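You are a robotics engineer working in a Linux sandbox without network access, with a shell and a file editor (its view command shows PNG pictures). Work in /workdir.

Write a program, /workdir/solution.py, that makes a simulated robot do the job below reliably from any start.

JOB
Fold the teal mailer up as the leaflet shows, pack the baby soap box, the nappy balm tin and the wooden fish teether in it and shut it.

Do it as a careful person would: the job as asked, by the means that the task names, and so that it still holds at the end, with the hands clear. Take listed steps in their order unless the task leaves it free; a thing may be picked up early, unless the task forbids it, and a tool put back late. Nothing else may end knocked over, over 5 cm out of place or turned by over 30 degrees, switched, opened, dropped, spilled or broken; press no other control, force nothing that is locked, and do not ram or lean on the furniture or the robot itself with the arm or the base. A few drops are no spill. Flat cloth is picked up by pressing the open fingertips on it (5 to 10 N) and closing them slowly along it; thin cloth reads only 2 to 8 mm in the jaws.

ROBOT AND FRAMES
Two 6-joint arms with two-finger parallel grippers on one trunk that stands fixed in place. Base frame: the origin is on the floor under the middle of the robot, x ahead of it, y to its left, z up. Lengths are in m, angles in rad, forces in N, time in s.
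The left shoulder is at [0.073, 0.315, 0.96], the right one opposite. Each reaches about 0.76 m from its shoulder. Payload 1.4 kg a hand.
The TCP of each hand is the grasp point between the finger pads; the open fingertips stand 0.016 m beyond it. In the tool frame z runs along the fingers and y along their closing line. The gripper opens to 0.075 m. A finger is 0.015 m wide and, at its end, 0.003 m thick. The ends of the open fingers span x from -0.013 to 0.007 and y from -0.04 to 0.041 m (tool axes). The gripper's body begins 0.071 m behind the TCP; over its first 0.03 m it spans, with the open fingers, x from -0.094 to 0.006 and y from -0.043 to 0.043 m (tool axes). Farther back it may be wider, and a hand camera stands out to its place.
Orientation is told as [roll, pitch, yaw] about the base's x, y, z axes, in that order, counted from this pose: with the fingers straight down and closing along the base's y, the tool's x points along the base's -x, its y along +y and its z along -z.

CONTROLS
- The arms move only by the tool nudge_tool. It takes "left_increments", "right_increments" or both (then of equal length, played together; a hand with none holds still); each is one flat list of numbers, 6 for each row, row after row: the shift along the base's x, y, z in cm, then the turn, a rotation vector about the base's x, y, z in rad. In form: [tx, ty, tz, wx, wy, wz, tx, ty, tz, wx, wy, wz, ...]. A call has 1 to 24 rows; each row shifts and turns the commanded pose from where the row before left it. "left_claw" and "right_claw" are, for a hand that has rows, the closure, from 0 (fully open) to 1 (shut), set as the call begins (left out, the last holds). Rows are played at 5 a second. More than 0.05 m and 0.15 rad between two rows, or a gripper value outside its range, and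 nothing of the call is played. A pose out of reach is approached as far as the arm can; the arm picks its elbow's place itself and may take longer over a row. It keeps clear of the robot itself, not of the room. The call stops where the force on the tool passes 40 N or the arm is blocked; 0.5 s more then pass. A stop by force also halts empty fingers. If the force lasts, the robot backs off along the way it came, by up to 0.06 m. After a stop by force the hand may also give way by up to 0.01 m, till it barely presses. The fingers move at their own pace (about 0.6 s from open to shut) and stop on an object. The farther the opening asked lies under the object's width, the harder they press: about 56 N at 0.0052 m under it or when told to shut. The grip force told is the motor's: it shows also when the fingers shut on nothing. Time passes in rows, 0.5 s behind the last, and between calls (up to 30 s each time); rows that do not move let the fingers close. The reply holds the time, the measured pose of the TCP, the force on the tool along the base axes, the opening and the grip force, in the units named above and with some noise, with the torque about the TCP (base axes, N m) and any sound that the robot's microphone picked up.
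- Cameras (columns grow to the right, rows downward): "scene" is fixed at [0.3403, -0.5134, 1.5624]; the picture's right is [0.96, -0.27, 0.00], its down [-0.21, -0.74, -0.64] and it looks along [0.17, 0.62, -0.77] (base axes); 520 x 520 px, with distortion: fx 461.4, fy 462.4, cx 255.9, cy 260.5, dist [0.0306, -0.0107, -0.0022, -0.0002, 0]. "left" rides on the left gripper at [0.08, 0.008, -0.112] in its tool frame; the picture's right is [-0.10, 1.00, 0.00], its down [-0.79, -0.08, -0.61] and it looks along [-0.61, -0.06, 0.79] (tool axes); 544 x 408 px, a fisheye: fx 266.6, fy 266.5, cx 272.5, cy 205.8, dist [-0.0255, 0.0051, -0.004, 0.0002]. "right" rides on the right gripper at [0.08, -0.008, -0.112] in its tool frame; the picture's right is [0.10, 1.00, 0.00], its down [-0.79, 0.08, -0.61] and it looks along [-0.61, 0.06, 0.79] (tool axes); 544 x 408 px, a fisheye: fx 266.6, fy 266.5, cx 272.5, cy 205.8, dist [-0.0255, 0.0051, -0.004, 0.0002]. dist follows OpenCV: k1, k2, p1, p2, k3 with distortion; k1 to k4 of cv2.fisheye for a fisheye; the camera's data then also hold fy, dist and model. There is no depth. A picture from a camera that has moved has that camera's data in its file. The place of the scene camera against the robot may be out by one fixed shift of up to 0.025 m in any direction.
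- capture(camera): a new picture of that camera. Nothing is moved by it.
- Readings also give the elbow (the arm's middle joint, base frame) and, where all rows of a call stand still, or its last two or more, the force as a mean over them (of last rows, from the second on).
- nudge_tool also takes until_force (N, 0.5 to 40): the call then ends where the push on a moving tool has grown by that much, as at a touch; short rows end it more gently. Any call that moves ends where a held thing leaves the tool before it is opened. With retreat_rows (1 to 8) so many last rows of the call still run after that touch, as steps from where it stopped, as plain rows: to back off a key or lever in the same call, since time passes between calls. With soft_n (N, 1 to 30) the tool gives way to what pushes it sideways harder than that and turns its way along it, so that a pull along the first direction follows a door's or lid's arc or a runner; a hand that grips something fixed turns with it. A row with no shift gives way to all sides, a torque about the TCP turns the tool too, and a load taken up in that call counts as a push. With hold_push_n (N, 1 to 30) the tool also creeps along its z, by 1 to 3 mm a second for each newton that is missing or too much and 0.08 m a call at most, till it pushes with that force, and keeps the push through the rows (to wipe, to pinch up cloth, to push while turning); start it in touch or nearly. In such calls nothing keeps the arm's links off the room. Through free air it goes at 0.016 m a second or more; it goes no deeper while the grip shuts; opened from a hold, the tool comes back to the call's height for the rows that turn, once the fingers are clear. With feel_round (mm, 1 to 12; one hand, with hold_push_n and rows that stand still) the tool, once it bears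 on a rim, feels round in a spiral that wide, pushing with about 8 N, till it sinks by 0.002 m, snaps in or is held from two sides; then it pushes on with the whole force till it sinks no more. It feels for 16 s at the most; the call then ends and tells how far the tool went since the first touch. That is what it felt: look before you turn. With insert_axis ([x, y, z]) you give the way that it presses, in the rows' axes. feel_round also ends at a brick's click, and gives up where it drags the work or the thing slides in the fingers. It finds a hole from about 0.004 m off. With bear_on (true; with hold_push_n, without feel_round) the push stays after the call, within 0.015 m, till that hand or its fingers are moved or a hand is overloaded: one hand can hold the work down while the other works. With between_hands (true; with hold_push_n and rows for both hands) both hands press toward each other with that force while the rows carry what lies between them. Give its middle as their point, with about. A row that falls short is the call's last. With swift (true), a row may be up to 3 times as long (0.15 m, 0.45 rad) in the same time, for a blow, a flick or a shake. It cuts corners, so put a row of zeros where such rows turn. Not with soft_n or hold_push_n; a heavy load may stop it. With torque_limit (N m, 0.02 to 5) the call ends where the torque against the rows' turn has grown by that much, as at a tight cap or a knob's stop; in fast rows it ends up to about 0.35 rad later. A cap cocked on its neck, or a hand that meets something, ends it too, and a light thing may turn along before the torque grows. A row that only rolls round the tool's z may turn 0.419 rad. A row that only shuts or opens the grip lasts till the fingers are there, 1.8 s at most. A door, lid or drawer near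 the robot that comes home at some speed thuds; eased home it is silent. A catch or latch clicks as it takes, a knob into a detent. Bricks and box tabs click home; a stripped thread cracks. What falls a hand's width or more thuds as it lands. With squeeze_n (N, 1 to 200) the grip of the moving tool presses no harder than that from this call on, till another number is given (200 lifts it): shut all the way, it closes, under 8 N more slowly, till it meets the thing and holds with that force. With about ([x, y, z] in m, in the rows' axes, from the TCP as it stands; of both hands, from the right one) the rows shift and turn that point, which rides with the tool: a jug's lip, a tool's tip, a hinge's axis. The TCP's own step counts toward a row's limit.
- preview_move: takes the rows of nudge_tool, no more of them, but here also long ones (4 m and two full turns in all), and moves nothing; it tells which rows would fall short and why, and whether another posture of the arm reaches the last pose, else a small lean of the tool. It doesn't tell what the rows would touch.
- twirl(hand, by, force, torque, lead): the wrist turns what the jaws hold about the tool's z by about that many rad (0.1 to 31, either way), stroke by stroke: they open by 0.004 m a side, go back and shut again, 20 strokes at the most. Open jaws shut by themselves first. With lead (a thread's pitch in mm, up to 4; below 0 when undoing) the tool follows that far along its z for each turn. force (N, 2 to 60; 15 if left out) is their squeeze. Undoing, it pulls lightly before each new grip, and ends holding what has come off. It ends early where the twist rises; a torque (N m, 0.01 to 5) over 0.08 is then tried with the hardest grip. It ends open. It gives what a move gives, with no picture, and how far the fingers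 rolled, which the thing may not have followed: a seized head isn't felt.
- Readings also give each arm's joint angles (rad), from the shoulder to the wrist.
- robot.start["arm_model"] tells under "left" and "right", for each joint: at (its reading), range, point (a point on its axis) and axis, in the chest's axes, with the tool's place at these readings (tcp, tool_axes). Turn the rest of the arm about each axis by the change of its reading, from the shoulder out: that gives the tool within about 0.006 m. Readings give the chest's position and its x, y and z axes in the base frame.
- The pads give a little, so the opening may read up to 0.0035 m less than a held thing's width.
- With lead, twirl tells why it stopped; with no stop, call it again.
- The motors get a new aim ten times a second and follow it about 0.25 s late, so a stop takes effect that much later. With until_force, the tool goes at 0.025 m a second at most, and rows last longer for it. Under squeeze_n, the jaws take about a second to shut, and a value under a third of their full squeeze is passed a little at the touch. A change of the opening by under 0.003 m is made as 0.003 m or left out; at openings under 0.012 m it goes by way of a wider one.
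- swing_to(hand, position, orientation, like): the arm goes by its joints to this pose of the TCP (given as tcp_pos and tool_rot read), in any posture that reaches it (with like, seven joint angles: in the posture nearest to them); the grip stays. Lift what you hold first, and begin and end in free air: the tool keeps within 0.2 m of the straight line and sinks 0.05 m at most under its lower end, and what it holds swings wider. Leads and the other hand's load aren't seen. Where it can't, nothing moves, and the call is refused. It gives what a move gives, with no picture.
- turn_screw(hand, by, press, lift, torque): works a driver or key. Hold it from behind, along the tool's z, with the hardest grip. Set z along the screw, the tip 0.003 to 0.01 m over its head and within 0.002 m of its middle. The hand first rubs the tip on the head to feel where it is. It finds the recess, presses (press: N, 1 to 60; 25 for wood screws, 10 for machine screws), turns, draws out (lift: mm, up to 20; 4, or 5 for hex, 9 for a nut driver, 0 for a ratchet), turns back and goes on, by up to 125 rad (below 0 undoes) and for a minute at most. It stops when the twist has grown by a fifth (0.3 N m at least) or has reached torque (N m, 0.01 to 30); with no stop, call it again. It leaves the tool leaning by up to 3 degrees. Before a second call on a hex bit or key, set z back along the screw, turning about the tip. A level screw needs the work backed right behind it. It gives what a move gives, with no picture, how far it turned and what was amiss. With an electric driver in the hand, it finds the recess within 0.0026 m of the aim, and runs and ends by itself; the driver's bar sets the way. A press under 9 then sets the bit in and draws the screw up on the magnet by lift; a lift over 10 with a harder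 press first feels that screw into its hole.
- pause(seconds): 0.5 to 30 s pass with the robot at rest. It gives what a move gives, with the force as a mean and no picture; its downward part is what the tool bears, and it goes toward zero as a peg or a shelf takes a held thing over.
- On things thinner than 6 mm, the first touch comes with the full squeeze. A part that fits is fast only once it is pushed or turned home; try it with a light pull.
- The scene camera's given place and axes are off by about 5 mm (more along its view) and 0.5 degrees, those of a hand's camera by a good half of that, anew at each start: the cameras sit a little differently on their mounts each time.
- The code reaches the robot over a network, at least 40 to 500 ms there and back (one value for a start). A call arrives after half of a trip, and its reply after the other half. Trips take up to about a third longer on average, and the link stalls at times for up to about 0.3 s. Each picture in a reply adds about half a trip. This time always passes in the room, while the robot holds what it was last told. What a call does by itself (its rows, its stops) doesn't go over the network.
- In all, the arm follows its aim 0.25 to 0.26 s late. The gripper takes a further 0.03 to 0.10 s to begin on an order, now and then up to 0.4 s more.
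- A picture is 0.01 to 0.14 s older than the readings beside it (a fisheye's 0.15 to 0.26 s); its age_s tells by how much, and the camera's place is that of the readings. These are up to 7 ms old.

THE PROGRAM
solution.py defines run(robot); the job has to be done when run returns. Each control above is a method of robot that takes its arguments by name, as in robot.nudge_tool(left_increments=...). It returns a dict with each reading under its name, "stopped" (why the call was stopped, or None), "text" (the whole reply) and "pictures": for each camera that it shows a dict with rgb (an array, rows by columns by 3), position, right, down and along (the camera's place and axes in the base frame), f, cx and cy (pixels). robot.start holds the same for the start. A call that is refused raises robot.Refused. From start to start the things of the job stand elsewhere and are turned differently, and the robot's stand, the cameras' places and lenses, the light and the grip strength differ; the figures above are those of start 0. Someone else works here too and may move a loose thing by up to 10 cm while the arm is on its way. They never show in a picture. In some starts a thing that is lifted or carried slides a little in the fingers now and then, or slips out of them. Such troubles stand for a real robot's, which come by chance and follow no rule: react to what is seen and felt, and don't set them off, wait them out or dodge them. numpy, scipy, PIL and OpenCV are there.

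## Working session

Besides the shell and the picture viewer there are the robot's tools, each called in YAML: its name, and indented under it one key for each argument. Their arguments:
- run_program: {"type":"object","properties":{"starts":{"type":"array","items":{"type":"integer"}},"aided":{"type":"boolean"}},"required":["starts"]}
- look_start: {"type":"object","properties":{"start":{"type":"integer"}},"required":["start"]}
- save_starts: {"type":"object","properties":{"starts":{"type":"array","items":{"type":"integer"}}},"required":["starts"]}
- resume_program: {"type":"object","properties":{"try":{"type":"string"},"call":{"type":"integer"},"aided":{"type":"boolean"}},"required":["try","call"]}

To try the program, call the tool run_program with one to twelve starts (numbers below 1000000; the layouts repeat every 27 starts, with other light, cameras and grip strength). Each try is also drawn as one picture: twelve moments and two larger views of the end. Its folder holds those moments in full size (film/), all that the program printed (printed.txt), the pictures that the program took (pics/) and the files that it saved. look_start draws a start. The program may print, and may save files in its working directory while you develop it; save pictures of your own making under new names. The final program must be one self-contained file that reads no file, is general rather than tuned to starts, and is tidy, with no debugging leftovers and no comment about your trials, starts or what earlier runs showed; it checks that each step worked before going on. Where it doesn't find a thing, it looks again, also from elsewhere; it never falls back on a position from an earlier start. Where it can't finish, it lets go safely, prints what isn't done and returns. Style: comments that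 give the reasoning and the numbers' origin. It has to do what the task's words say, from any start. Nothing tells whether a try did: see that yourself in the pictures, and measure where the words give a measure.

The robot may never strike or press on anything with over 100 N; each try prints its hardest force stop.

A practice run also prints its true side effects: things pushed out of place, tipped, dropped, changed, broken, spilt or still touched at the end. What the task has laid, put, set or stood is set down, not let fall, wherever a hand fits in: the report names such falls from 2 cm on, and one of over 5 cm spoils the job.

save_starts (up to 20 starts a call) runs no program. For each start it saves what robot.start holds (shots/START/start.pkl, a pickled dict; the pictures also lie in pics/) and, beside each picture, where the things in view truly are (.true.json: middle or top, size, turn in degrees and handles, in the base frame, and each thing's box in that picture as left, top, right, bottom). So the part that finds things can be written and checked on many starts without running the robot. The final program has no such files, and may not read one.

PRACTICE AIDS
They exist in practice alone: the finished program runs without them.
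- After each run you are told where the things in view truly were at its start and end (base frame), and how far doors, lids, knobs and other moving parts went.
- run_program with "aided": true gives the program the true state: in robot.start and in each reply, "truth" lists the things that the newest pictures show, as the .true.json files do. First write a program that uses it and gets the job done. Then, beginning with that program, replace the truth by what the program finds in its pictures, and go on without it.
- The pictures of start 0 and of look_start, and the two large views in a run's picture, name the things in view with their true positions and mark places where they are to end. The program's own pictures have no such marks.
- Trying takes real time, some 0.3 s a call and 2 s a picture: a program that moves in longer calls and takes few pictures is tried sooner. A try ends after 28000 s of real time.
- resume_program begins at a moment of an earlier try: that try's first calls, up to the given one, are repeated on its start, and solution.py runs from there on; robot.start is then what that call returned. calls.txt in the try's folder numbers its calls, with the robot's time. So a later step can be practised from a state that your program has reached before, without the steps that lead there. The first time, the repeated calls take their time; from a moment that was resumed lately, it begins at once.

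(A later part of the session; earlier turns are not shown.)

```bash
cd /workdir; cat src/p3b_things.py src/p5_table.py; cat src/dev.py
```

```text
class Thing:
    """A thing to pack: its outline about its middle, long side along x, and where it lies."""

    HEIGHT = 18.5

    def __init__(self, name, half, tint, width, waist, slot):
        self.name, self.slot = name, slot
        self.width, self.waist = width, waist  # how wide it is where it is gripped, and that x
        self.outline = np.array(half + [(x, -y) for x, y in half[::-1]], float)
        self.tint = np.array(tint, np.float32)  # how it stands out from wood, in Lab
        self.round = len(half) > 10
        self.pose, self.packed = None, False

    def stencils(self, yaw, drop, step):
        """Its edges by doubled direction, and its face against a ring round it.

        `drop` is how far its foot seems shifted from its top, which shows one side wall.
        """
        half = int(62 / step)
        corners = self.outline @ rz(yaw)[:2, :2].T
        edges = np.zeros((2 * half + 1,) * 2 + (2,), np.float32)
        for a, b in zip(corners, np.roll(corners, -1, 0)):
            out = np.array([b[1] - a[1], a[0] - b[0]]) / norm(b - a)
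            line = a + (b - a) * np.linspace(0, 1, int(2 * norm(b - a) / step) + 2)[:, None]
            doubled = np.array([out[0] ** 2 - out[1] ** 2, 2 * out[0] * out[1]])
            walled = out @ drop > 3
            for moved, weight in ((drop, 0.4 * walled), (0, 1 - 0.3 * walled)):
                x, y = np.int32(np.round((line + moved) / step + half)).clip(0, 2 * half).T
                np.add.at(edges, (y, x), doubled * weight * norm(b - a) / len(line))
        face = np.zeros(edges.shape[:2], np.uint8)
        cv2.fillPoly(face, [np.int32((corners / step + half) * 16)], 1, shift=4)
        ring = cv2.dilate(face, np.ones((2 * int(14 / step) + 1,) * 2, np.uint8)) - face
        return edges / np.linalg.norm(edges, axis=2).sum(), face / face.sum(), ring / ring.sum()

    def match(self, view, centre, radius, step, yaws):
        """The best score, up to 1.5, and pose for its top face within `radius` of `centre`."""
        n = 2 * (int(radius / step) + int(62 / step)) + 1
        rgb, teal, clear = (view.rectify(image, at(centre), (n, n), step)
                            for image in (view.rgb, view.teal, view.clear))
        lab = np.float32(cv2.cvtColor(rgb, cv2.COLOR_RGB2LAB))
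        soft = cv2.GaussianBlur(lab * np.float32([0.5, 1.5, 1.5]), (0, 0), 0.8)
        gy, gx = np.gradient(soft, axis=(0, 1))
        xx, xy, yy = [(a * b).sum(-1) * (clear > 0) for a, b in ((gx, gx), (gx, gy), (gy, gy))]
        grain = np.dstack([xx - yy, 2 * xy]) / (xx + yy + 6 * step)[..., None]
        grain = np.float32(np.dstack([grain, teal > 0.1]))  # a teal face counts against it
        tint = lab @ self.tint
        bare = (teal < 0.1) & (clear > 0)
        tint = np.float32(np.where(bare, tint, np.median(tint[bare]) if bare.any() else 0))
        eye = view.pose[:3, 3] - centre
        drop = eye[:2] * self.HEIGHT / (eye[2] + self.HEIGHT)
        best = (-np.inf, None)
        for yaw in yaws[:1] if self.round else yaws:
            edges, face, ring = self.stencils(yaw, drop, step)
            stands_out = cv2.matchTemplate(tint, np.float32(face - ring), cv2.TM_CCORR)
            scores = cv2.matchTemplate(grain, np.float32(np.dstack([edges, -face])), cv2.TM_CCORR)
            _, score, _, corner = cv2.minMaxLoc(scores + 0.5 * np.tanh(stands_out / 8))
            if score > best[0]:
                offset = (np.array(corner) - int(radius / step)) * step
                best = score, at((*(centre[:2] + offset), centre[2] - self.HEIGHT), rz(yaw))
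        return best

    def seek(self, view, near, radius):
        """Its score and pose, sought on the level of the point `near`: roughly, then finely."""
        top = np.array([0, 0, self.HEIGHT])
        _, rough = self.match(view, near + top, radius, 3.0, np.arange(0, 360, 8))
        return self.match(view, rough[:3, 3] + top, 14, 1.0, yaw_of(rough) + np.arange(-8, 9, 2))


def things_to_pack():
    """The first two go to the mailer's ends, `slot` from its middle, and the last between them."""
    disc = [(25 * np.cos(a), 25 * np.sin(a)) for a in np.radians(np.arange(7.5, 180, 15))]
    fish = [(44, 2), (25, 21), (20, 23), (14, 22), (-22.5, 6), (-40, 17.5), (-44, 15)]
    return [Thing('baby soap box', [(37.5, 24), (-37.5, 24)], (0, -0.3, 0.7), 48, 0, 42),
            Thing('nappy balm tin', disc, (0.05, 0.8, -0.5), 48, 0, 42),
            Thing('wooden fish teether', fish, (0.08, -0.3, 0.8), 44, 15, 0)]


# ------------------------------------------------------------------- getting the table ready

# The fingers hide what lies beyond them, so the far part of the table takes a leaning hand.
LOOKOUTS = [pose((360, -50, 230), -90), pose((370, 70, 220), -90, 22),
            pose((210, -50, 240), -90), pose((220, 70, 240), -90, 22), pose((500, 0, 220), -90, 15)]
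# Postures like those of the folding, turned far enough to tell each joint's error from the rest.
POSTURES = [pose((130, -50, 200), -90), pose((60, 0, 130), -90), pose((110, 40, 85), -90, 40, 20),
            pose((150, 60, 75), -90, 0, 60), pose((40, 130, 75), -90, 30, 80),
            pose((60, 40, 90), -135, 20), pose((100, 100, 75), -20, 35),
            pose((60, -50, 75), 0, 30, -55), pose((30, 60, 170), 0, 25, -10)]
GRIP_LEVEL = 5   # fingertips this far above a thing's foot
PACK_LEAN = 28   # lifts the gripper's broad back over the mailer's back wall
GRIP_LEANS = (-12, 0, 14, PACK_LEAN, 40)


def sight_blank(rig, hand):
    """Measure the flat blank from where the hand is, if that is over it, or from the lookouts."""
    for lookout in [None] * bool(hand.goal()[0, 3] < 230) + POSTURES[:1] + LOOKOUTS[2::-1]:
        if lookout is not None:
            rig.other(hand).rest()
            hand.rise(130)
            hand.fly(hand.fixed(lookout))
        if rig.calibration.sight(hand, rig.view(hand)):
            return rig.calibration.blank
    raise Failed('the flat mailer is not to be seen')


def calibrate(rig):
    for hand in rig.hands:
        hand.fly(REST, jaws=0)
    for hand in rig.hands:
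        hand.fly(hand.fixed(POSTURES[0]))
        x, y, _ = apply(sight_blank(rig, hand), MIDDLE)
        rig.box = on_table(np.clip(x - 45, 370, 420), np.clip(y, -60, 80), -90)
        seen = 0
        for M in POSTURES[1:]:
            if hand.margin(M) > 0:
                hand.fly(M)
                seen += rig.calibration.sight(hand, rig.view(hand))
        hand.rest()
        if seen < 4:
            raise Failed('too few pictures calibrate the %s arm' % hand.name)
    # Far enough out to lie on the table, as it did, and near enough to be reached.
    rig.box = on_table(np.clip(x - 90, 378, 410), 0, -90)


def apart(rig, thing, M):
    """How far M is from the nearest other thing; soap and fish pass for each other in a picture."""
    return min([norm((M - other.pose)[:2, 3]) for other in rig.things
                if other is not thing and other.pose is not None] + [np.inf])


def find_things(rig):
    """Look from one lookout after another until each thing has been seen."""
    for lookout in LOOKOUTS:
        for hand in rig.hands:
            sought = [thing for thing in rig.things if thing.pose is None]
            if sought and hand.margin(hand.fixed(lookout)) > 0:
                hand.rise(130)
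                hand.fly(hand.fixed(lookout), jaws=0)
                view = rig.view(hand)
                hand.rest()
                near = np.array([500, view.pose[1, 3], TABLE])
                hits = [(*thing.seek(view, near, 290), thing) for thing in sought]
                for score, M, thing in sorted(hits, key=lambda hit: -hit[0]):
                    if score > 0.88 and apart(rig, thing, M) > 45:
                        thing.pose = M
    missing = [thing.name for thing in rig.things if thing.pose is None]
    if missing:
        for thing in rig.things:  # it may lie where another is believed to be
            thing.pose = thing.pose if thing.packed else None
        raise Failed('the %s is not to be seen' % ' and the '.join(missing))


def hand_for(rig, point):
    return rig.left if point[1] > rig.box[1, 3] else rig.right


def finger_room(hand, thing, G):
    """How far the open fingertips at the grip G stay from the other things."""
    tips = apply(hand.to_base(G), block((-8, 8), (-43, 43), [0]))
    return min([-cv2.pointPolygonTest(np.float32(other.outline), (x, y), True)
                for other in hand.rig.things if other is not thing and other.pose is not None
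                for x, y, _ in apply(inverse(other.pose), tips)] + [np.inf])


def best_grip(hand, thing, leans=GRIP_LEANS):
    """A grip across the thing's narrow side that is free and well within reach, or None."""
    M = hand.to_own(thing.pose)
    point, grips = apply(M, (thing.waist, 0, GRIP_LEVEL)), []
    for azimuth in range(0, 360, 15) if thing.round else yaw_of(M) + np.array([0, 180]):
        for lean in leans:
            G = pose(point, azimuth, lean)
            room = min(0.3, hand.margin(G, shift(G, 0, 0, 70)), finger_room(hand, thing, G) / 60)
            grips.append((room - abs(lean - PACK_LEAN) / 500 - abs(wrap(azimuth + 90)) / 5000, G))
    margin, G = max(grips, key=lambda grip: grip[0])
    return G if margin > 0.04 else None


def pull_pose(hand, thing):
    """Fingertips on a thing's top, leaning to the shoulder; past 43 degrees the pads lift off."""
    M = hand.to_own(thing.pose)
    way = (hand.to_own(at(hand.arm.points[0])) - M)[:3, 3]
    azimuth = np.degrees(np.arctan2(way[1], way[0]))
    return max((pose(apply(M, (x, 0, thing.HEIGHT + 3)), azimuth, lean)
                for lean in (38, 43) for x in (0, -24, 24)),
               key=lambda M: min(0.1, hand.margin(M)))


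def pull_closer(hand, thing):
    M = pull_pose(hand, thing)
    way = 70 * rz(yaw_of(M))[:, 0]
    hand.fly(shift(M, 0, 0, 40), jaws=12)
    M = hand.touch(M, 6)
    hand.move((shift(M, *way), (0, 0, -6)), step=6)
    hand.move(shift(M, *way + (0, 0, 40)))
    thing.pose = shift(thing.pose, *hand.axes() @ (0.8 * way))


def sight_thing(rig, hand, thing, G):
    """The thing's pose, seen from just above the grip G or more steeply; None if it isn't seen."""
    for lookout in shift(G, 0, 0, 70), pose(G[:3, 3] + (0, 0, 100), yaw_of(G), -8):
        if hand.margin(lookout) > 0:
            hand.fly(lookout, jaws=75)
            score, M = thing.seek(rig.view(hand), thing.pose[:3, 3], 130)
            # A weak match is believed if it falls just where the thing was seen before.
            moved = norm((M - thing.pose)[:3, 3])
            if score > np.interp(moved, [5, 15], [0.45, 0.88]) and apart(rig, thing, M) > 45:
                return M
    return None


def pick(rig, thing, leans):
    """Take the thing up, after a last look from close by. Return the hand, or None."""
    for _ in range(12):
        lost = thing.pose is None
        if lost:
            find_things(rig)
        hand = hand_for(rig, thing.pose[:3, 3])
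        G = best_grip(hand, thing, leans)
        if G is None and len(leans) == 1:
            return None
        rig.other(hand).rest()
        hand.rise(75)
        was = thing.pose
        seen = sight_thing(rig, hand, thing, pull_pose(hand, thing) if G is None else G)
        # Glare may hide it from close by; then the place where it has just been found will do.
        thing.pose = was if seen is None and lost else seen
        if thing.pose is None or norm((thing.pose - was)[:3, 3]) > 12:
            continue
        G = best_grip(hand, thing, leans)
        if G is None:
            if len(leans) > 1:
                pull_closer(hand, thing)
            continue
        if norm(turn_between(G, hand.goal())) > 0.2:
            hand.fly(shift(G, 0, 0, 70))
        hand.move(shift(G, 0, 0, 22), step=15)
        hand.lower(G[2, 3])
        if hand.goal()[2, 3] < G[2, 3] + 5:  # else a finger stands on the thing
            hand.grip(0, squeeze_n=40)
            if abs(hand.opening() - thing.width) < 9:
                rig.carried = hand, thing, inverse(hand.aim) @ thing.pose
                return hand
            hand.grip(75, squeeze_n=200)
    raise Failed('the %s could not be picked up' % thing.name)


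def release(rig):
    """Open the carrying hand just enough, and note where that leaves the thing."""
    hand, thing, in_hand = rig.carried
    M, rig.carried = hand.place() @ in_hand, None
    thing.pose = on_table(*M[:2, 3], yaw_of(M))
    hand.grip(thing.width + 12, squeeze_n=200)


def stroke(blank, goal, share):
    """The blank's pose a share of the way to the goal, turning about its middle."""
    return blend(blank @ at(MIDDLE), goal @ at(MIDDLE), share) @ inverse(at(MIDDLE))


def room_for(rig, thing, M, swept):
    """How far a thing at M stays from the folding hands, the sliding blank and the other things."""
    rim = apply(M, np.c_[thing.outline, np.zeros(len(thing.outline))])
    u, v, _ = apply(inverse(rig.box), rim).T
    # The gripper's body comes down to the things' height up to 335 mm beside the side walls.
    return min(np.maximum(np.abs(u) - np.where(v < 90, 335, 270), v - 300).min(),
               np.linalg.norm(rim[:, None] - swept, axis=2).min() - 25, apart(rig, thing, M) - 95)


def parking_grip(rig, hand, thing, swept, lean):
    """The grip at the free place nearest the middle, where the table is surest to be, or None."""
    for y in range(280, 520, 15):
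        for x in range(565, 400, -30):
            M = on_table(x, -y * hand.flip[0, 0], 0)
            G = pose(hand.to_own(M)[:3, 3] + (0, 0, GRIP_LEVEL), -90, lean)
            if room_for(rig, thing, M, swept) > 8 and hand.margin(G, shift(G, 0, 0, 70)) > 0.04:
                return G
    return None


def park(rig, thing, swept):
    """Move a thing to a free place, lying so that it is easy to take. It is carried low."""
    hand = pick(rig, thing, GRIP_LEANS)
    G = parking_grip(rig, hand, thing, swept, -np.degrees(np.arcsin(hand.goal()[2, 0])))
    if G is not None:
        hand.rise(35)
        hand.fly(shift(G, 0, 0, 30))
        hand.move(G)
    release(rig)
    hand.rise(75)


def pull_lane(rig, thing):
    """The ground that a thing will be pulled over, which is none if it can be gripped."""
    hand = hand_for(rig, thing.pose[:3, 3])
    if thing.packed or best_grip(hand, thing) is not None:
        return np.zeros((0, 3))
    x, y, _ = hand.arm.points[0] - thing.pose[:3, 3]
    return apply(on_table(*thing.pose[:2, 3], np.degrees(np.arctan2(y, x))),
                 block(range(0, 181, 20), (-35, 0, 35), [0]))


def make_room(rig, swept):
    """Park what lies in the way or is hard to take; tell whether anything was moved."""
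    moved = False
    for thing in sorted(rig.things, key=lambda one: (len(pull_lane(rig, one)), one.pose[0, 3])):
        hand = hand_for(rig, thing.pose[:3, 3])
        lanes = [pull_lane(rig, other) for other in rig.things if other is not thing]
        clear = np.vstack([swept] + lanes)
        in_the_way = room_for(rig, thing, thing.pose, clear) < 0
        if thing.packed or not (in_the_way or best_grip(hand, thing, [PACK_LEAN]) is None):
            continue
        if parking_grip(rig, hand, thing, clear, PACK_LEAN) is not None:
            attempt(rig, park, thing, clear)
            moved = True
    return moved


def press_poses(hand, blank, turn, moves):
    """Fingertip poses on the blank, as it is slid by `moves` and turned about its middle."""
    # The pads grip little better than the table does, so they need the longest lever: 120 mm is
    # the largest circle about the middle that lies on the card all round.
    shares, arm = np.linspace(-0.5, 0.5, 6), 120 * hand.axes()[:, 0]
    points = [hand.to_own(at(apply(blank, MIDDLE) + (t + 0.5) * moves + rz(turn * t) @ arm))[:3, 3]
              for t in shares]
    azimuths = -90 + hand.flip[0, 0] * turn * shares  # the pads would brake the turn otherwise
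    # The hand leads and the fingertips trail: pushed ahead, they would dig in or skip.
    u, v, _ = (points[-1] - points[0]) / norm(points[-1] - points[0])
    paths = [[pose((*p[:2], 2 * HALF), azimuth, back - 20 * v, side + 8 * u)
              for p, azimuth in zip(points, azimuths)]
             for back, side in ((4, 4), (14, 4), (14, 18), (28, 18), (28, 35))]
    return max(paths, key=lambda p: min(0.12, hand.margin(p[0], p[-1], shift(p[-1], 0, 0, 50))))


def drag(rig, turn, moves):
    """One stroke with both hands' fingertips pressed on the blank."""
    paths = {hand: press_poses(hand, rig.calibration.blank, turn, moves) for hand in rig.hands}
    for hand in rig.hands:
        hand.rise(75)
    rig.play({hand: hand.plan(hand.arc(shift(path[0], 0, 0, 45)), 35)
              for hand, path in paths.items()}, dict.fromkeys(rig.hands, 0))
    for hand, path in paths.items():
        level = hand.touch(path[0], 7)[2, 3] - path[0][2, 3]
        path = [shift(M, 0, 0, level) for M in path]
        ways = np.gradient([M[:3, 3] for M in path], axis=0)
        # The soft wrists have to be led by about the friction that they will meet.
        paths[hand] = [(M, 4 * way / norm(way) - (0, 0, 7)) for M, way in zip(path, ways)]
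        paths[hand] += [(path[-1], (0, 0, -3)), shift(path[-1], 0, 0, 40)]
    rig.play({hand: hand.plan(keys, 6) for hand, keys in paths.items()}, {})
    rig.play({hand: hand.plan(hand.arc(hand.fixed(pose((140, -30, 150), -90, 5))), 30)
              for hand in rig.hands}, {})


def slide_blank(rig):
    """Clear the way, and drag the blank to the working place stroke by stroke."""
    rims = np.vstack([EDGE_POINT[::3], block(range(-80, 81, 40), range(-80, 241, 40), [0])])
    find_things(rig)
    for _ in range(16):
        blank = sight_blank(rig, rig.right)
        moves = apply(rig.box, MIDDLE) - apply(blank, MIDDLE)
        turn = wrap(yaw_of(rig.box) - yaw_of(blank))
        if make_room(rig, np.vstack([apply(stroke(blank, rig.box, t), rims)
                                     for t in np.linspace(0, 1, 13)])):
            continue
        if norm(moves) < 12 and abs(turn) < 3:
            rig.box = blank
            return
        if moves[0] > 25:  # it has crept towards the table's edge: first push it back
            turn = 0
        share = 1 / max(1, abs(turn) / 40, norm(moves) / 120)  # the hands have to stay apart
        turn, moves = share * turn, share * moves
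        drag(rig, 1.15 * turn + np.sign(turn), 1.1 * moves)  # the fingertips slip a little
        rig.calibration.blank = shift(blank @ about(MIDDLE, rz(turn)), *moves)
        rig.calibration.forget_blank()
    raise Failed('the mailer could not be slid into place')


# ---- development only
import pickle, os, sys, traceback, time
np.set_printoptions(suppress=True, precision=2, linewidth=200)
TRUE={'front wall':'front','back wall':'back','lid':'lid','tuck flap':'tuck'}
for _s in ('right','left'):
    for _k,_v in (('front ear','front ear'),('back ear','back ear'),('outer wall','outer'),('wall top','top'),('inner wall','inner'),('lid wing','wing')): TRUE[_s+' '+_k]=_v+' '+_s
def short(n): return ''.join(w[0] for w in n.split()) if ' ' in n else n[:5]
class Spy:
    def __init__(s,robot):
        s.robot=robot; s.start=robot.start; s.Refused=robot.Refused; s.n=0; s.log=[]; s.ang={}; s.seen={}; s.box=None; s.tilt=0; s.items={}; s.last=robot.start; s.note(robot.start)
    def note(s,r):
        ang={}; piv={}; B=None
        for t in r.get('truth') or []:
            n=t['name'][12:]
            if t['name']=='teal mailer': B=on_table(*(1000*np.array(t['centre'][:2])),t['yaw']); s.tilt=t['tilt']
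            elif n in TRUE and t['name'].startswith('teal'): ang[TRUE[n]]=t['now']; piv[TRUE[n]]=1000*np.array(t['pivot'])
            elif 'yaw' in t and 'centre' in t: s.items[t['name'].split()[1]]=np.r_[1000*np.array(t['centre']),t['yaw'],t['tilt']]
        if B is not None and s.tilt<2:
            ks=[k for k in ('front','back','outer left','outer right') if k in piv]
            if len(ks)>2:
                A=np.array([[0,0]]+[PANELS[k][1][:2] for k in ks]); C=np.array([B[:2,3]]+[piv[k][:2] for k in ks]); y=np.degrees(np.angle((((C-C.mean(0))@[1,1j])*((A-A.mean(0))@[1,1j]).conj()).sum()))
                B=on_table(*(C.mean(0)-rz(y)[:2,:2]@A.mean(0)),y)
        if B is not None: s.box=B
        s.ang.update(ang); s.seen=ang
    def __getattr__(s,f):
        def call(**a):
            r=getattr(s.robot,f)(**a); s.n+=1; s.note(r)
            if f=='capture': s.log.append(dict(n=s.n,cam=a['camera'],pic=r['pictures'][a['camera']],r={k:v for k,v in s.last.items() if k not in('pictures','truth')},box=s.box,tilt=s.tilt,ang=dict(s.ang),seen=dict(s.seen),items=dict(s.items),tag=''))
            elif f!='preview_move':
                s.last=r; extra=[l for l in r['text'].split('\n') if not l.startswith(('time_s','left_','right_','chest','left joints','right joints','stops so far'))]
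                if extra: say('   !',s.n,' | '.join(extra)[:200])
            return r
        return call
_view=Rig.view
def _logged(s,hand):
    v=_view(s,hand); s.robot.log[-1].update(pose=v.pose,clear=np.packbits(v.clear),q=hand.joints(),mount=hand.mount,errors=hand.arm.errors.copy(),place=hand.place(),guess=(s.box,dict(s.angles)),tag=[f.name for f in traceback.extract_stack() if f.name not in('_logged','view','look','measure','_measure','fit_picture')][-1]); return v
Rig.view=_logged
def dump(spy):
    for l in spy.log:
        if not isinstance(l['pic']['rgb'],bytes): l['pic']=dict(l['pic'],rgb=cv2.imencode('.png',l['pic']['rgb'])[1].tobytes())
    pickle.dump(dict(start={k:v for k,v in spy.start.items() if k not in('pictures',)},log=spy.log),open('log.pkl','wb'))
# ---- staged runner with checkpoints
LOG=open('log.txt','w',buffering=1)
def say(*a): _print(*a,file=LOG)
SPY=None
def gauge(M): return SPY.G@M
def rel(A,B):
    d=inverse(A)@B; return '(%.0f %.0f %.1f)'%(d[0,3],d[1,3],yaw_of(d))
def wrapf(owner,name,after):
    f=getattr(owner,name) if not isinstance(owner,dict) else owner[name]
    def g(*a,**k):
        r=f(*a,**k); after(r,*a,**k); return r
    g.__name__=name
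    if isinstance(owner,dict): owner[name]=g
    else: setattr(owner,name,g)
def _sight(r,c,h,v):
    if SPY.box is not None and c.blank is not None:
        if SPY.stage=='calibrate': SPY.G=c.blank@inverse(SPY.box)
        say('#%d sight'%SPY.n,h.name,r,'surprise %.0f'%c.surprise,'err',rel(gauge(SPY.box),c.blank),'mid',apply(c.blank,MIDDLE)[:2].round(),'yaw %.1f'%yaw_of(c.blank))
wrapf(Calibration,'sight',_sight)
def _seek(r,t,v,near,radius):
    x=SPY.items.get(t.name.split()[1]); say("#%d seek"%SPY.n,t.name.split()[1],radius,'%.2f'%r[0],r[1][:2,3].round(),'err',rel(gauge(on_table(x[0],x[1],x[3])),r[1]) if x is not None else '?')
wrapf(Thing,'seek',_seek)
wrapf(Hand,'touch',lambda r,h,M,n: say('#%d touch'%SPY.n,h.name,r[:3,3].round(1),'F',h.force().round()))
wrapf(globals(),'pick',lambda r,g,t,l: say('#%d picked'%SPY.n,t.name,r and round(r.opening(),1)))
def items(rig): return ' '.join('%s(%.0f %.0f %.0f y%.0f t%.0f)'%(k,*apply(inverse(SPY.box),x[:3]),wrap(x[3]-yaw_of(SPY.box)),x[4]) for k,x in SPY.items.items() if k in('soap','balm','fish')) if SPY.box is not None else ''
wrapf(globals(),'release',lambda r,g: say('#%d released'%SPY.n,items(g)))
ORACLE=False; PEEK=False
def state(names=None):
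    S=SPY; return ' '.join('%s=%d%s'%(short(k),round(v),'' if k in S.seen else '?') for k,v in S.ang.items() if abs(v)>2 and (names is None or k in names))
_look=look
def look(rig,hand,spreads,*a,**k):
    S=SPY; who=traceback.extract_stack()[-2].name
    try: fit=_look(rig,hand,spreads,*a,**k)
    except Failed as e:
        say('#%d look FAILED'%S.n,who,e,state()); raise
    l=S.log[-1]; l['spreads']=spreads; l['G']=S.G; l['slide']=k.get('slide',8)
    if S.box is not None:
        S.capture(camera='scene'); S.log.pop(); l.update(box=S.box,ang=dict(S.ang),seen={**l['seen'],**S.seen},tilt=S.tilt)
        say('#%d look'%l['n'],who,hand.name,'%d/%d'%(fit.matched.sum(),len(fit.matched)),'err',rel(gauge(S.box),rig.box),'moved',rel(l['guess'][0],rig.box),' '.join('%s %d/%d%s'%(short(h),round(rig.angles[h]),round(S.ang.get(h,0)),'' if h in l['seen'] else '?') for h in spreads),'| off:',' '.join('%s %d/%d'%(short(h),rig.angles.get(h,0),v) for h,v in S.ang.items() if h not in spreads and abs(rig.angles.get(h,0)-v)>6),'tilt %d'%S.tilt if S.tilt>1 else '')
        if ORACLE: rig.box=gauge(S.box); rig.angles.update(S.ang)
    else: say('#%d look'%l['n'],who,hand.name,'%d/%d'%(fit.matched.sum(),len(fit.matched)),'moved',rel(l['guess'][0],rig.box),' '.join('%s %d'%(short(h),round(rig.angles[h])) for h in spreads))
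    return fit
def _good(r,f,share):
    if traceback.extract_stack()[-3].name=='lift_front':
        M=f.error@f.box; say('#%d tipped'%SPY.n,'%d/%d'%(f.matched.sum(),len(f.matched)),'tilt %.0f/%.0f'%(np.degrees(np.arccos(M[2,2])),SPY.tilt),M[:3,3].round(),gauge(SPY.box)[:2,3].round() if SPY.box is not None else '',state())
wrapf(Fit,'good',_good)
_play=Rig.play; STATES=[]
KEY=lambda r: np.r_[r['time_s']/2000,r['left_tcp_pos'],r['right_tcp_pos'],r['left_tool_rot'],r['right_tool_rot'],r['left_opening'],r['right_opening']]
def snapshot(rig,stage):
    spy=SPY; state=dict(rig={k:v for k,v in rig.__dict__.items() if k not in('robot','reply','left','right','hands','calibration','things','carried','soap','fish','tin')},hands=[dict({k:v for k,v in h.__dict__.items() if k!='rig'},arm=h.arm.__dict__) for h in rig.hands],cal={k:v for k,v in rig.calibration.__dict__.items() if k!='hands'},things=[t.__dict__ for t in rig.things])
    return (stage,state,spy.G,spy.n,spy.ang,spy.items,spy.box)
def _played(s,paths,jaws,**o):
    try: _play(s,paths,jaws,**o); STATES.append((KEY(s.reply),pickle.dumps(snapshot(s,SPY.stage))))
    finally:
        if SPY.stage.startswith(PEEK_IN) or TRACE:
            f=[f for f in traceback.extract_stack() if f.name not in('_played','move','grip','travel','fly','follow','rise','pinch','withdraw','g','rest')][-1]
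            if f.name not in('touch','press_on','look') and SPY.stage not in('calibrate','slide_blank'):
                x=''
                if SPY.stage.startswith(PEEK_IN) and SPY.box is not None:
                    SPY.capture(camera='scene'); SPY.log[-1]['tag']='%s:%d'%(f.name,f.lineno); x=(items(s) if SPY.stage.startswith('pack') else state(WATCH if 'side' in SPY.stage or 'ears' in SPY.stage else ['lid','tuck','wing left','wing right']))+' box'+rel(s.box,gauge(SPY.box))+(' tilt %d'%SPY.tilt if SPY.tilt>1 else '')
                say('  #%d %s:%d'%(SPY.n,f.name,f.lineno),*['%s %s lag %s F %s op %.1f'%(h.name[0],h.tip().round().astype(int),(h.goal()[:3,3]-h.tip()).round().astype(int),h.force().round().astype(int),h.opening()) for h in paths],x)
Rig.play=_played
PEEK_IN=(); TRACE=True; WATCH=None
nm=lambda s: '_'.join([s[1].__name__,*map(str,s[2:])])
_print=print
def print(*a): _print(*a); say('PRINT',*a)
def staged(robot,until=None,steps=None,source=None,then=None):
    global SPY
    SPY=spy=Spy(robot); spy.G=np.eye(4); first=0; r=robot.start; D='/workdir/v/st2/'; os.makedirs(D,exist_ok=True); t0=time.time()
    key=lambda r: np.r_[r['time_s']/2000,r['left_tcp_pos'],r['right_tcp_pos'],r['left_tool_rot'],r['right_tool_rot']]
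    if r['time_s']>0:
        d,f=min((norm(np.array([float(x) for x in f[:-4].split('_')])-key(r)),f) for f in os.listdir(D)); say('resume',d)
        blob=open(D+f,'rb').read()
        if source: d,blob=min((norm(k-KEY(r)),b) for k,b in pickle.load(open('/workdir/runs/%s/states.pkl'%source,'rb'))); say('exact',d)
        stage,state,spy.G,spy.n,ang,spy.items,box=pickle.loads(blob); spy.ang={**ang,**spy.ang}; spy.box=box if spy.box is None else spy.box
        rig=Rig.__new__(Rig); make=lambda c,d: (lambda o: (o.__dict__.update(d),o)[1])(c.__new__(c))
        rig.__dict__.update(state['rig']); rig.robot=spy; rig.reply=r; rig.carried=None; rig.left,rig.right=rig.hands=tuple(make(Hand,dict({'jaws':0,**h},rig=rig,arm=make(Arm,h['arm']))) for h in state['hands'])
        rig.calibration=make(Calibration,dict(state['cal'],hands=rig.hands)); rig.soap,rig.tin,rig.fish=rig.things=things_to_pack()
        for a,b in zip(rig.things,state['things']): a.pose,a.packed=b['pose'],b['packed']
        if d>.01:
            _print('resume mismatch',d)
            for h in rig.hands: h.restart()
            rig.box=gauge(spy.box); rig.angles.update(spy.ang)
        first=[nm(s) for s in STEPS].index(then or stage) if then or not steps else 0
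    else: rig=Rig(spy)
    try:
        for step in [('',f) for f in steps or []]+(STEPS[first:] if then or not steps else []):
            spy.stage=nm(step)
            if step[0] and (step is not STEPS[first] or steps):
                rig.call('pause',seconds=.5)
                pickle.dump(snapshot(rig,nm(step)),open(D+'_'.join('%.4f'%x for x in key(rig.reply))+'.pkl','wb'))
            say('==== %s at call %d, t=%.0f, real %.0f'%(nm(step),spy.n,rig.reply['time_s'],time.time()-t0))
            if nm(step)==until: break
            attempt(rig,step[1],*[getattr(rig,n) for n in step[2:]],tries=TRIES)
        print('ok',spy.n)
    except Exception as e:
        say(traceback.format_exc()); print('FAILED in',spy.stage,spy.n,repr(e)[:150])
        for c in ('scene','left','right'): spy.capture(camera=c)
    dump(spy); pickle.dump(STATES,open('states.pkl','wb'))
TRIES=3
def _seen(r,rig,hand): say('#%d see_lid'%SPY.n,rig.angles['lid'],'true %.0f'%SPY.ang.get('lid',0))
wrapf(globals(),'see_lid',_seen)
```

```bash
cd /workdir; sed -n 290,470p runs/135_start68/log.txt | cut -c1-200
```

```text
  #475 lower:844 l [-2  4 27] lag [ 2 -1 -2] F [ 0 -1  2] op 8.0 
  #476 lower:844 l [-1  4 17] lag [ 1 -1 -3] F [1 0 1] op 8.0 
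  #477 lower:844 l [-1  4 12] lag [ 1 -1 -3] F [ 1 -1  2] op 8.0 
  #478 spread_out:1692 l [-1  4 12] lag [ 1 -1 -3] F [ 1 -2  1] op 24.0 
  #479 spread_out:1692 l [-1  4 12] lag [ 1 -1 -3] F [ 0 -1  1] op 40.0 
  #480 spread_out:1692 l [-1  4 12] lag [ 1 -1 -3] F [0 0 1] op 52.0 
  #481 spread_out:1692 l [-2  4 12] lag [ 2 -1 -3] F [1 0 1] op 60.0 
  #482 spread_out:1693 l [ 0  3 79] lag [0 0 1] F [ 2 -1 -3] op 52.0 
==== pack_fish at call 483, t=797, real 599
  #484 pack:1731 l [  0   4 129] lag [ 0 -1  1] F [-3  1 -1] op 52.0 
  #485 pack:1731 l [327 -58 201] lag [ 1 -2 -1] F [0 1 1] op 52.0 
#488 look pack right 279/334 err (0 2 -0.6) moved (-2 -0 -0.2) back 89/89 lid -29/-29 | off:  
  #490 sight_thing:1129 r [310 154  75] lag [0 0 0] F [1 2 0] op 75.0 
#492 seek fish 130 1.28 [ 552. -310.] err (-1 -3 -0.6)
  #493 pick:1163 r [310 155  28] lag [ 1 -1 -1] F [-1  1  1] op 75.0 
  #494 lower:844 r [310 155  17] lag [ 1  0 -1] F [0 1 0] op 75.0 
  #495 lower:844 r [310 155   6] lag [ 1 -1 -1] F [-1  1  2] op 75.0 
  #496 pick:1166 r [310 156   6] lag [ 1 -1 -1] F [ 0 -1  1] op 45.1 
#496 picked wooden fish teether 45.1
  #497 put_in:1704 r [310 156  33] lag [ 1 -1  2] F [-1 -1 -2] op 45.1 
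  #498 put_in:1705 r [191 -20  32] lag [-1  0  3] F [-1  2 -1] op 45.1 
#500 seek fish 24 0.78 [ 376. -187.] err (-1 1 1.4)
  #501 put_in:1714 r [ 1 20 80] lag [-1 -1  0] F [ 3 -3  1] op 45.1 
  #502 lower:844 r [ 1 19 70] lag [-1  1 -1] F [ 2 -2  1] op 45.1 
  #503 lower:844 r [-1 19 59] lag [ 1  0 -1] F [1 1 1] op 45.1 
  #504 lower:844 r [-1 19 49] lag [ 1  0 -2] F [0 0 1] op 45.1 
  #505 lower:844 r [-1 19 38] lag [ 1  0 -2] F [0 0 1] op 45.0 
  #506 lower:844 r [ 0 19 27] lag [ 0  0 -2] F [-1  0  1] op 45.0 
  #507 lower:844 r [ 0 19 16] lag [ 0  0 -2] F [0 0 1] op 45.0 
  #508 lower:844 r [ 0 19 11] lag [ 0  0 -2] F [-1 -1  3] op 45.0 
  #509 release:1179 r [ 1 20 10] lag [-1 -1 -1] F [0 0 1] op 55.8 
#509 released soap(-58 6 12 y-93 t0) balm(66 3 12 y-7 t0) fish(2 6 12 y94 t0)
  #510 put_in:1721 r [ 0 20 87] lag [ 0 -1  2] F [-2  3 -2] op 55.8 
#513 look pack right 288/338 err (1 1 -0.1) moved (1 -1 0.2) back 89/89 lid -28/-29 | off:  
#514 seek fish 30 1.17 [421.   1.] err (-0 -1 -1.6)
==== fold_wing_right at call 515, t=848, real 625
#518 look hold_side right 295/345 err (0 1 -0.4) moved (-1 0 -0.2) back 89/89 lid -29/-29 tuck 0/0 wr 12/12 wl 1/1 | off:  
#527 touch right [ 99.7 -21.4  62.7] F [ 2.  0. 21.]
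#530 look pinch_tuck left 286/335 err (3 1 -0.2) moved (2 -0 0.4) back 88/89 lid -28/-29 tuck 0/0? wr 11/12 wl 1/1 | off:  
  #532 pinch_tuck:1783 l [ 60 114 219] lag [-3  0 -1] F [ 2 -6 -2] op 64.0 
  #533 pinch_tuck:1784 l [ 26 123 164] lag [-1  0 -1] F [ 1 -2  0] op 64.0 
  #534 pinch_tuck:1785 l [ 25 111 171] lag [ 0 -7 -8] F [0 4 8] op 19.7 
  #535 pinch_tuck:1786 l [ 26 101 165] lag [-1  3 -2] F [ 2 -3  2] op 2.7 
  #536 fold_wing:1816 l [ 26  51 176] lag [ -1 -11  -1] F [0 5 1] op 2.6 
  #537 fold_wing:1816 l [ 28  45 175] lag [-3 -4  0] F [ 3 -1 -3] op 2.6 
  #538 fold_wing:1818 r [117 -22  91] lag [0 0 2] F [ 0  0 -1] op 0.0 
#541 look fold_wing right 298/368 err (-1 3 -0.5) moved (-2 -17 -0.4) back 90/91 lid -2/-6 tuck 9/11 wr -1/1 wl 2/1 | off:  
  #543 fold_wing:1821 r [169  98 120] lag [ 0  1 -1] F [-1 -5  0] op 50.1 
  #544 fold_wing:1822 r [ 65  47 116] lag [-2  5  2] F [ 2 -4  0] op 50.2 
   ! 545 stopped in row 2 (right hand): the held thing left the tool; the commanded pose is now the measured one
  #546 fold_wing:1823 r [ 64  47 114] lag [ 2  1 -1] F [0 1 0] op 8.2 
  #547 fold_wing:1824 r [ 84  38 111] lag [0 0 3] F [-1  2 -1] op 44.5 
  #548 fold_wing:1825 r [170  20 155] lag [0 0 3] F [-1  1 -2] op 44.5 
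#551 look fold_wing right 296/358 err (-2 2 -0.7) moved (-2 -5 -0.7) back 91/91 lid -4/-4 tuck 9/10 wr 94/96 wl 0/1 | off:  
==== fold_wing_left at call 553, t=919, real 691
  #554 relax:867 l [ 22  57 175] lag [ 0 -1  0] F [0 2 1] op 2.6 
  #555 fold_wing:1806 l [ 22  56 174] lag [0 1 1] F [-1  1  0] op 29.6 
  #556 fold_wing:1806 l [ 57  50 233] lag [1 0 2] F [-1  0 -1] op 29.6 
  #557 fold_wing:1811 l [324 -43 199] lag [0 1 1] F [ 0 -1 -1] op 29.6 
#560 look pinch_tuck right 278/328 err (0 2 -0.5) moved (2 -0 0.2) back 90/91 lid -11/-12 tuck 15/13 wr 96/96 wl 2/1 | off:  
  #562 pinch_tuck:1783 r [ 59  67 228] lag [-2  2  1] F [ 2 -4 -2] op 64.5 
  #563 pinch_tuck:1784 r [ 23  76 176] lag [ 2  2 -2] F [0 0 1] op 64.5 
  #564 pinch_tuck:1785 r [ 24  73 173] lag [1 1 1] F [-1  4  0] op 19.5 
  #565 pinch_tuck:1786 r [ 24  73 172] lag [1 1 2] F [-2  4  1] op 2.1 
#568 look fold_wing left 264/324 err (4 0 0.2) moved (3 -0 0.4) back 90/91 lid -11/-12 tuck 22/20 wr 96/96 wl 2/1 | off:  
  #570 fold_wing:1821 l [168 108 112] lag [1 0 0] F [-2 -4  1] op 49.6 
  #571 fold_wing:1822 l [ 64  58 116] lag [-1  3  1] F [ 2 -4  0] op 49.6 
  #572 fold_wing:1823 l [ 64  64 116] lag [ 2 -7 -2] F [-1  6  0] op 9.8 
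  #573 fold_wing:1824 l [ 84  47 114] lag [ 0 -1  2] F [ 0  4 -2] op 43.7 
  #574 fold_wing:1825 l [169  34 162] lag [ 1  1 -1] F [-2 -1 -1] op 43.7 
#577 look fold_wing left 269/325 err (4 0 0.2) moved (-0 1 0.5) back 90/91 lid -8/-10 tuck 20/17 wr 96/96 wl 89/89 | off:  
==== fold_tuck at call 579, t=967, real 727
#582 look hold_side left 254/299 err (1 1 0.0) moved (-3 0 -0.2) back 89/91 lid -8/-10 tuck 19/17 wr 95/96 wl 89/89 | off:  
#589 touch left [ 99.6 -21.7  64.1] F [-0.  2. 18.]
  #590 fold_tuck:1838 r [ 25 129 132] lag [ 0 -2 -8] F [ 1 -3  4] op 2.1 
  #591 fold_tuck:1839 r [ 24  48 168] lag [ 1 -2  0] F [-1  2  0] op 1.9 
  #592 fold_tuck:1840 r [ 24  48 168] lag [ 1 -2  0] F [0 0 0] op 30.1 
  #593 fold_tuck:1840 r [ 57 -10 190] lag [ 3 -1  0] F [-1  2 -2] op 30.1 
#596 look fold_tuck right 257/302 err (-0 2 -0.6) moved (-1 1 -0.6) back 89/91 lid -9/-12 tuck 67/66 wr 95/96 wl 93/89 | off:  
==== shut_lid at call 598, t=1000, real 761
  #599 lower_lid:1874 r [155  90 185] lag [0 0 0] F [1 0 0] op 0.0 
  #600 lower_lid:1875 r [-29  89 144] lag [-1  2  0] F [ 3 -6 -1] op 0.0 
  #601 lower_lid:1879 r [-31  56 151] lag [ 1 -4  1] F [-3  4  1] op 0.0 
  #602 lower_lid:1879 r [-31  32 146] lag [ 1 -4  1] F [0 4 1] op 0.0 
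  #603 lower_lid:1879 r [-32  10 138] lag [ 2 -4 -1] F [0 4 1] op 0.0 
  #604 lower_lid:1879 r [-32  -8 125] lag [ 2 -4 -3] F [-1  3  3] op 0.0 
  #605 lower_lid:1879 r [-33 -23 103] lag [ 3 -3 -1] F [-3  6  1] op 0.0 
  #606 lower_lid:1879 r [-31 -34  83] lag [ 1 -1 -4] F [-2  4  5] op 0.0 
  #607 lower_lid:1882 r [-30  28 147] lag [0 0 1] F [ 2 -3 -1] op 0.0 
  #608 lower_lid:1883 r [-30  29 181] lag [ 0 -1  4] F [-1  0 -1] op 0.0 
#611 look lower_lid right 295/346 err (0 3 -0.7) moved (1 -0 -0.1) back 91/91 lid 38/40 tuck 67/65 wr 94/96 wl 93/89 | off:  
  #613 tuck_in:1894 r [-27 -17 176] lag [-3  1  0] F [ 2 -3 -1] op 75.0 
  #614 tuck_in:1895 r [-29 -17 132] lag [-1  1 -1] F [-1  1  1] op 75.0 
  #615 tuck_in:1901 r [-28 -17 113] lag [-2  4  2] F [-1  0  3] op 70.1 
  #616 tuck_in:1901 r [-28 -15 106] lag [-2  5  3] F [-2  0  2] op 62.2 
  #617 tuck_in:1901 r [-28 -10 104] lag [-2  4  3] F [-2  0  2] op 54.6 
  #618 tuck_in:1901 r [-28  -9 104] lag [-2  4  2] F [-2 -1  2] op 44.6 
  #619 tuck_in:1902 r [-29 -12 101] lag [-1  4  3] F [ 0 -3  2] op 34.9 
  #620 tuck_in:1903 r [-29 -12 100] lag [-1  1  1] F [-2  0  0] op 28.3 
#622 look tuck_in right 97/113 err (-1 4 -1.1) moved (-1 2 0.1) back 91/89 lid 51/53 tuck 130/136 wr 94/96 wl 93/89 | off:  
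  #624 tuck_in:1906 r [-29 -25  74] lag [-1  2  2] F [ 0 -1  5] op 28.5 
  #625 tuck_in:1910 r [-29 -27  73] lag [-1  2  3] F [ 1 -2  2] op 35.0 
  #626 tuck_in:1910 r [-29 -30  73] lag [-1  3  3] F [ 2 -2  2] op 44.5 
  #627 tuck_in:1911 r [-30 -34  78] lag [ 0 -7 -2] F [2 0 2] op 53.0 
  #628 tuck_in:1912 r [-30 -39  80] lag [ 0 -9 -2] F [ 2 -2  2] op 60.0 
  #629 relax:867 l [ 99 -28  64] lag [0 0 0] F [ 1 -3  1] op 0.0 
  #630 shut_lid:1934 l [ 99 -28  64] lag [0 1 0] F [ 1 -3  1] op 0.0 
  #631 shut_lid:1934 l [134 -39 109] lag [-1  1  3] F [ 0  0 -2] op 0.0 
  #632 shut_lid:1935 l [135 -39 128] lag [-2  1  2] F [ 0  1 -1] op 0.0 
  #633 shut_lid:1935 l [324 -43 197] lag [ 1 -1  3] F [ 0  0 -2] op 0.0 
  #634 shut_lid:1939 r [-31 -39  76] lag [ 1 -9 -2] F [1 1 5] op 60.0 
  #635 shut_lid:1939 r [-33 -39  76] lag [  3 -11 -12] F [ 4 -1 18] op 59.8 
PRINT shut_lid: the lid does not go down; trying again
  #636 relax:867 l [323 -42 197] lag [1 0 0] F [ 1 -3 -1] op 0.0 
  #637 relax:867 r [-31 -37  75] lag [-2 -1  0] F [-2  3  0] op 59.8 
  #638 let_go:1974 l [324 -43 197] lag [0 0 0] F [ 0  0 -1] op 25.0 
  #639 let_go:1975 l [324 -47 247] lag [0 0 0] F [ 0  0 -2] op 25.0 
  #640 let_go:1974 r [-31 -38  75] lag [-1 -1  0] F [0 0 0] op 74.9 
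  #641 let_go:1975 r [ -8 -40 118] lag [ 0 -1  2] F [-2  1 -1] op 74.9 
  #642 let_go:1979 l [325 -45 202] lag [ 1  1 -2] F [ 0 -3 -1] op 25.0 
  #643 let_go:1978 r [ -8 -40 147] lag [-1  0  3] F [-1 -1 -3] op 74.9 
  #644 let_go:1979 r [334 -32 198] lag [1 0 2] F [0 1 0] op 74.9 
  #645 see_lid:1918 r [ 61 102 167] lag [-1 -2 -2] F [-2  4  0] op 0.0 
#648 look see_lid right 234/301 err (-2 -2 -0.4) moved (-1 -7 0.4)  | off: tuck 70/81 
  #650 see_lid:1921 r [ 63 107 181] lag [-1 -1  4] F [ 0 -1 -1] op 0.0 
#650 see_lid 42 true 46
#653 look hold_side left 331/364 err (1 1 0.1) moved (4 3 0.5) back 91/91 lid 46/46 tuck 82/81 wr 94/96 wl 88/89 | off:  
#660 touch left [ 99.9 -22.7  64. ] F [ 2.  2. 20.]
  #661 tuck_in:1894 r [-32 -20 150] lag [2 0 1] F [-2  4  1] op 75.0 
  #662 tuck_in:1895 r [-30 -21 106] lag [ 0  2 -1] F [-1 -1  2] op 75.0 
  #663 tuck_in:1901 r [-29 -14 112] lag [-1  2  3] F [-2  2  0] op 70.1 
  #664 tuck_in:1901 r [-29 -11 107] lag [-1  2  3] F [-2  1  1] op 62.2 
  #665 tuck_in:1901 r [-28  -6 105] lag [-2  0  2] F [-4  1  0] op 54.2 
  #666 tuck_in:1901 r [-28  -6 104] lag [-2  0  2] F [-2  0  1] op 44.5 
  #667 tuck_in:1902 r [-29  -8 102] lag [-1  0  2] F [-1 -2  1] op 35.5 
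  #668 tuck_in:1903 r [-30 -10 100] lag [ 0 -1  1] F [-2  1  2] op 28.2 
#670 look tuck_in right 100/116 err (-6 3 -0.5) moved (-7 3 -0.3) back 91/90 lid 53/51 tuck 122/138 wr 94/96 wl 88/89 | off:  
  #672 tuck_in:1906 r [-25 -25  71] lag [-5  2  5] F [1 0 4] op 28.3 
  #673 tuck_in:1910 r [-25 -26  72] lag [-5  1  4] F [1 0 0] op 33.1 
  #674 tuck_in:1910 r [-24 -30  71] lag [-6  3  5] F [ 3 -2  2] op 44.2 
  #675 tuck_in:1911 r [-29 -35  78] lag [-1 -6 -2] F [ 3 -2  4] op 52.3 
  #676 tuck_in:1912 r [-30 -41  79] lag [ 0 -7 -1] F [ 2 -1  2] op 60.5 
  #677 relax:867 l [ 95 -26  64] lag [ 0  0 -1] F [ 0 -1  2] op 0.0 
  #678 shut_lid:1934 l [ 95 -26  64] lag [ 0  0 -1] F [ 1 -2  1] op 0.0 
  #679 shut_lid:1934 l [128 -36 112] lag [1 0 0] F [ 0  2 -2] op 0.0 
  #680 shut_lid:1935 l [128 -38 129] lag [1 1 1] F [-1  1 -2] op 0.0 
  #681 shut_lid:1935 l [320 -39 199] lag [ 2 -1  1] F [-1  0 -1] op 0.0 
  #682 shut_lid:1939 r [-29 -42  75] lag [-1 -6 -1] F [ 4 -2  4] op 60.5 
  #683 shut_lid:1939 r [-32 -41  76] lag [  2  -9 -13] F [ 4 -4 21] op 60.0 
  #684 shut_lid:1939 r [-31 -41  73] lag [ 1 -8 -9] F [ 4 -4 25] op 60.0 
  #685 see_lid:1917 r [-28 -48 162] lag [-2 -2  3] F [-2  1  0] op 60.3 
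  #686 see_lid:1918 r [ 62  98 164] lag [-2  2  1] F [ 1 -7 -2] op 0.0 
#689 look see_lid right 233/309 err (-4 -3 -0.5) moved (6 -13 1.4)  | off: tuck 70/82 
  #691 see_lid:1921 r [ 59 111 181] lag [-2  0  4] F [ 0 -3 -1] op 0.0 
#691 see_lid 42 true 46
PRINT shut_lid: the lid has not stayed shut; trying again
  #692 relax:867 l [326 -18 199] lag [0 0 0] F [0 1 1] op 0.0 
  #693 relax:867 r [ 60 111 179] lag [-1  0  3] F [-2  5  2] op 0.0 
  #694 let_go:1974 l [326 -18 199] lag [0 0 0] F [0 0 0] op 25.0 
  #695 let_go:1975 l [327 -23 247] lag [0 0 2] F [ 0  0 -1] op 25.0 
  #696 let_go:1974 r [ 59 111 179] lag [0 0 3] F [-1  5  1] op 25.0 
  #697 let_go:1975 r [ 91 108 220] lag [-1  2  2] F [ 1 -6 -2] op 25.0 
  #698 let_go:1979 l [329 -20 200] lag [-1  0  0] F [0 0 2] op 25.0 
  #699 let_go:1979 r [330 -31 199] lag [2 1 1] F [0 4 0] op 25.0 
  #700 see_lid:1918 r [ 62  96 162] lag [-2  4  3] F [ 2 -5  0] op 0.0 
#703 look see_lid right 225/301 err (-4 -4 -0.3) moved (0 -1 0.2)  | off: tuck 70/82 
  #705 see_lid:1921 r [ 61 102 182] lag [-1 -1  3] F [-1  4  0] op 0.0 
#705 see_lid 42 true 46
#708 look hold_side left 334/359 err (1 1 0.0) moved (5 5 0.3) back 91/91 lid 47/46 tuck 83/82 wr 94/96 wl 88/89 | off:  
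#716 touch left [ 97.1 -20.9  63.8] F [ 0.  0. 20.]
  #717 tuck_in:1894 r [-30 -19 147] lag [0 0 1] F [ 0 -1  0] op 74.7 
  #718 tuck_in:1895 r [-30 -20 105] lag [ 0  1 -2] F [-1  0  2] op 74.9 
  #719 tuck_in:1901 r [-28 -15 111] lag [-2  2  3] F [ 0 -1 -1] op 69.8 
  #720 tuck_in:1901 r [-27 -11 107] lag [-3  2  2] F [-2  2  1] op 61.9 
  #721 tuck_in:1901 r [-27  -6 106] lag [-3  0  1] F [-2  1  0] op 54.1 
  #722 tuck_in:1901 r [-27  -6 105] lag [-3  1  1] F [-2  0  1] op 44.2 
  #723 tuck_in:1902 r [-28  -9 102] lag [-2  1  1] F [-2  1  1] op 35.4 
  #724 tuck_in:1903 r [-30  -9 102] lag [ 0 -2 -1] F [-2  2  0] op 26.2 
#726 look tuck_in right 98/119 err (-1 3 -0.7) moved (0 2 -0.5) back 91/90 lid 49/50 tuck 130/140 wr 94/96 wl 88/89 | off:  
  #728 tuck_in:1906 r [-29 -24  74] lag [-1  1  2] F [0 0 4] op 26.6 
  #729 tuck_in:1910 r [-29 -25  75] lag [-1  0  1] F [0 0 0] op 33.6 
```

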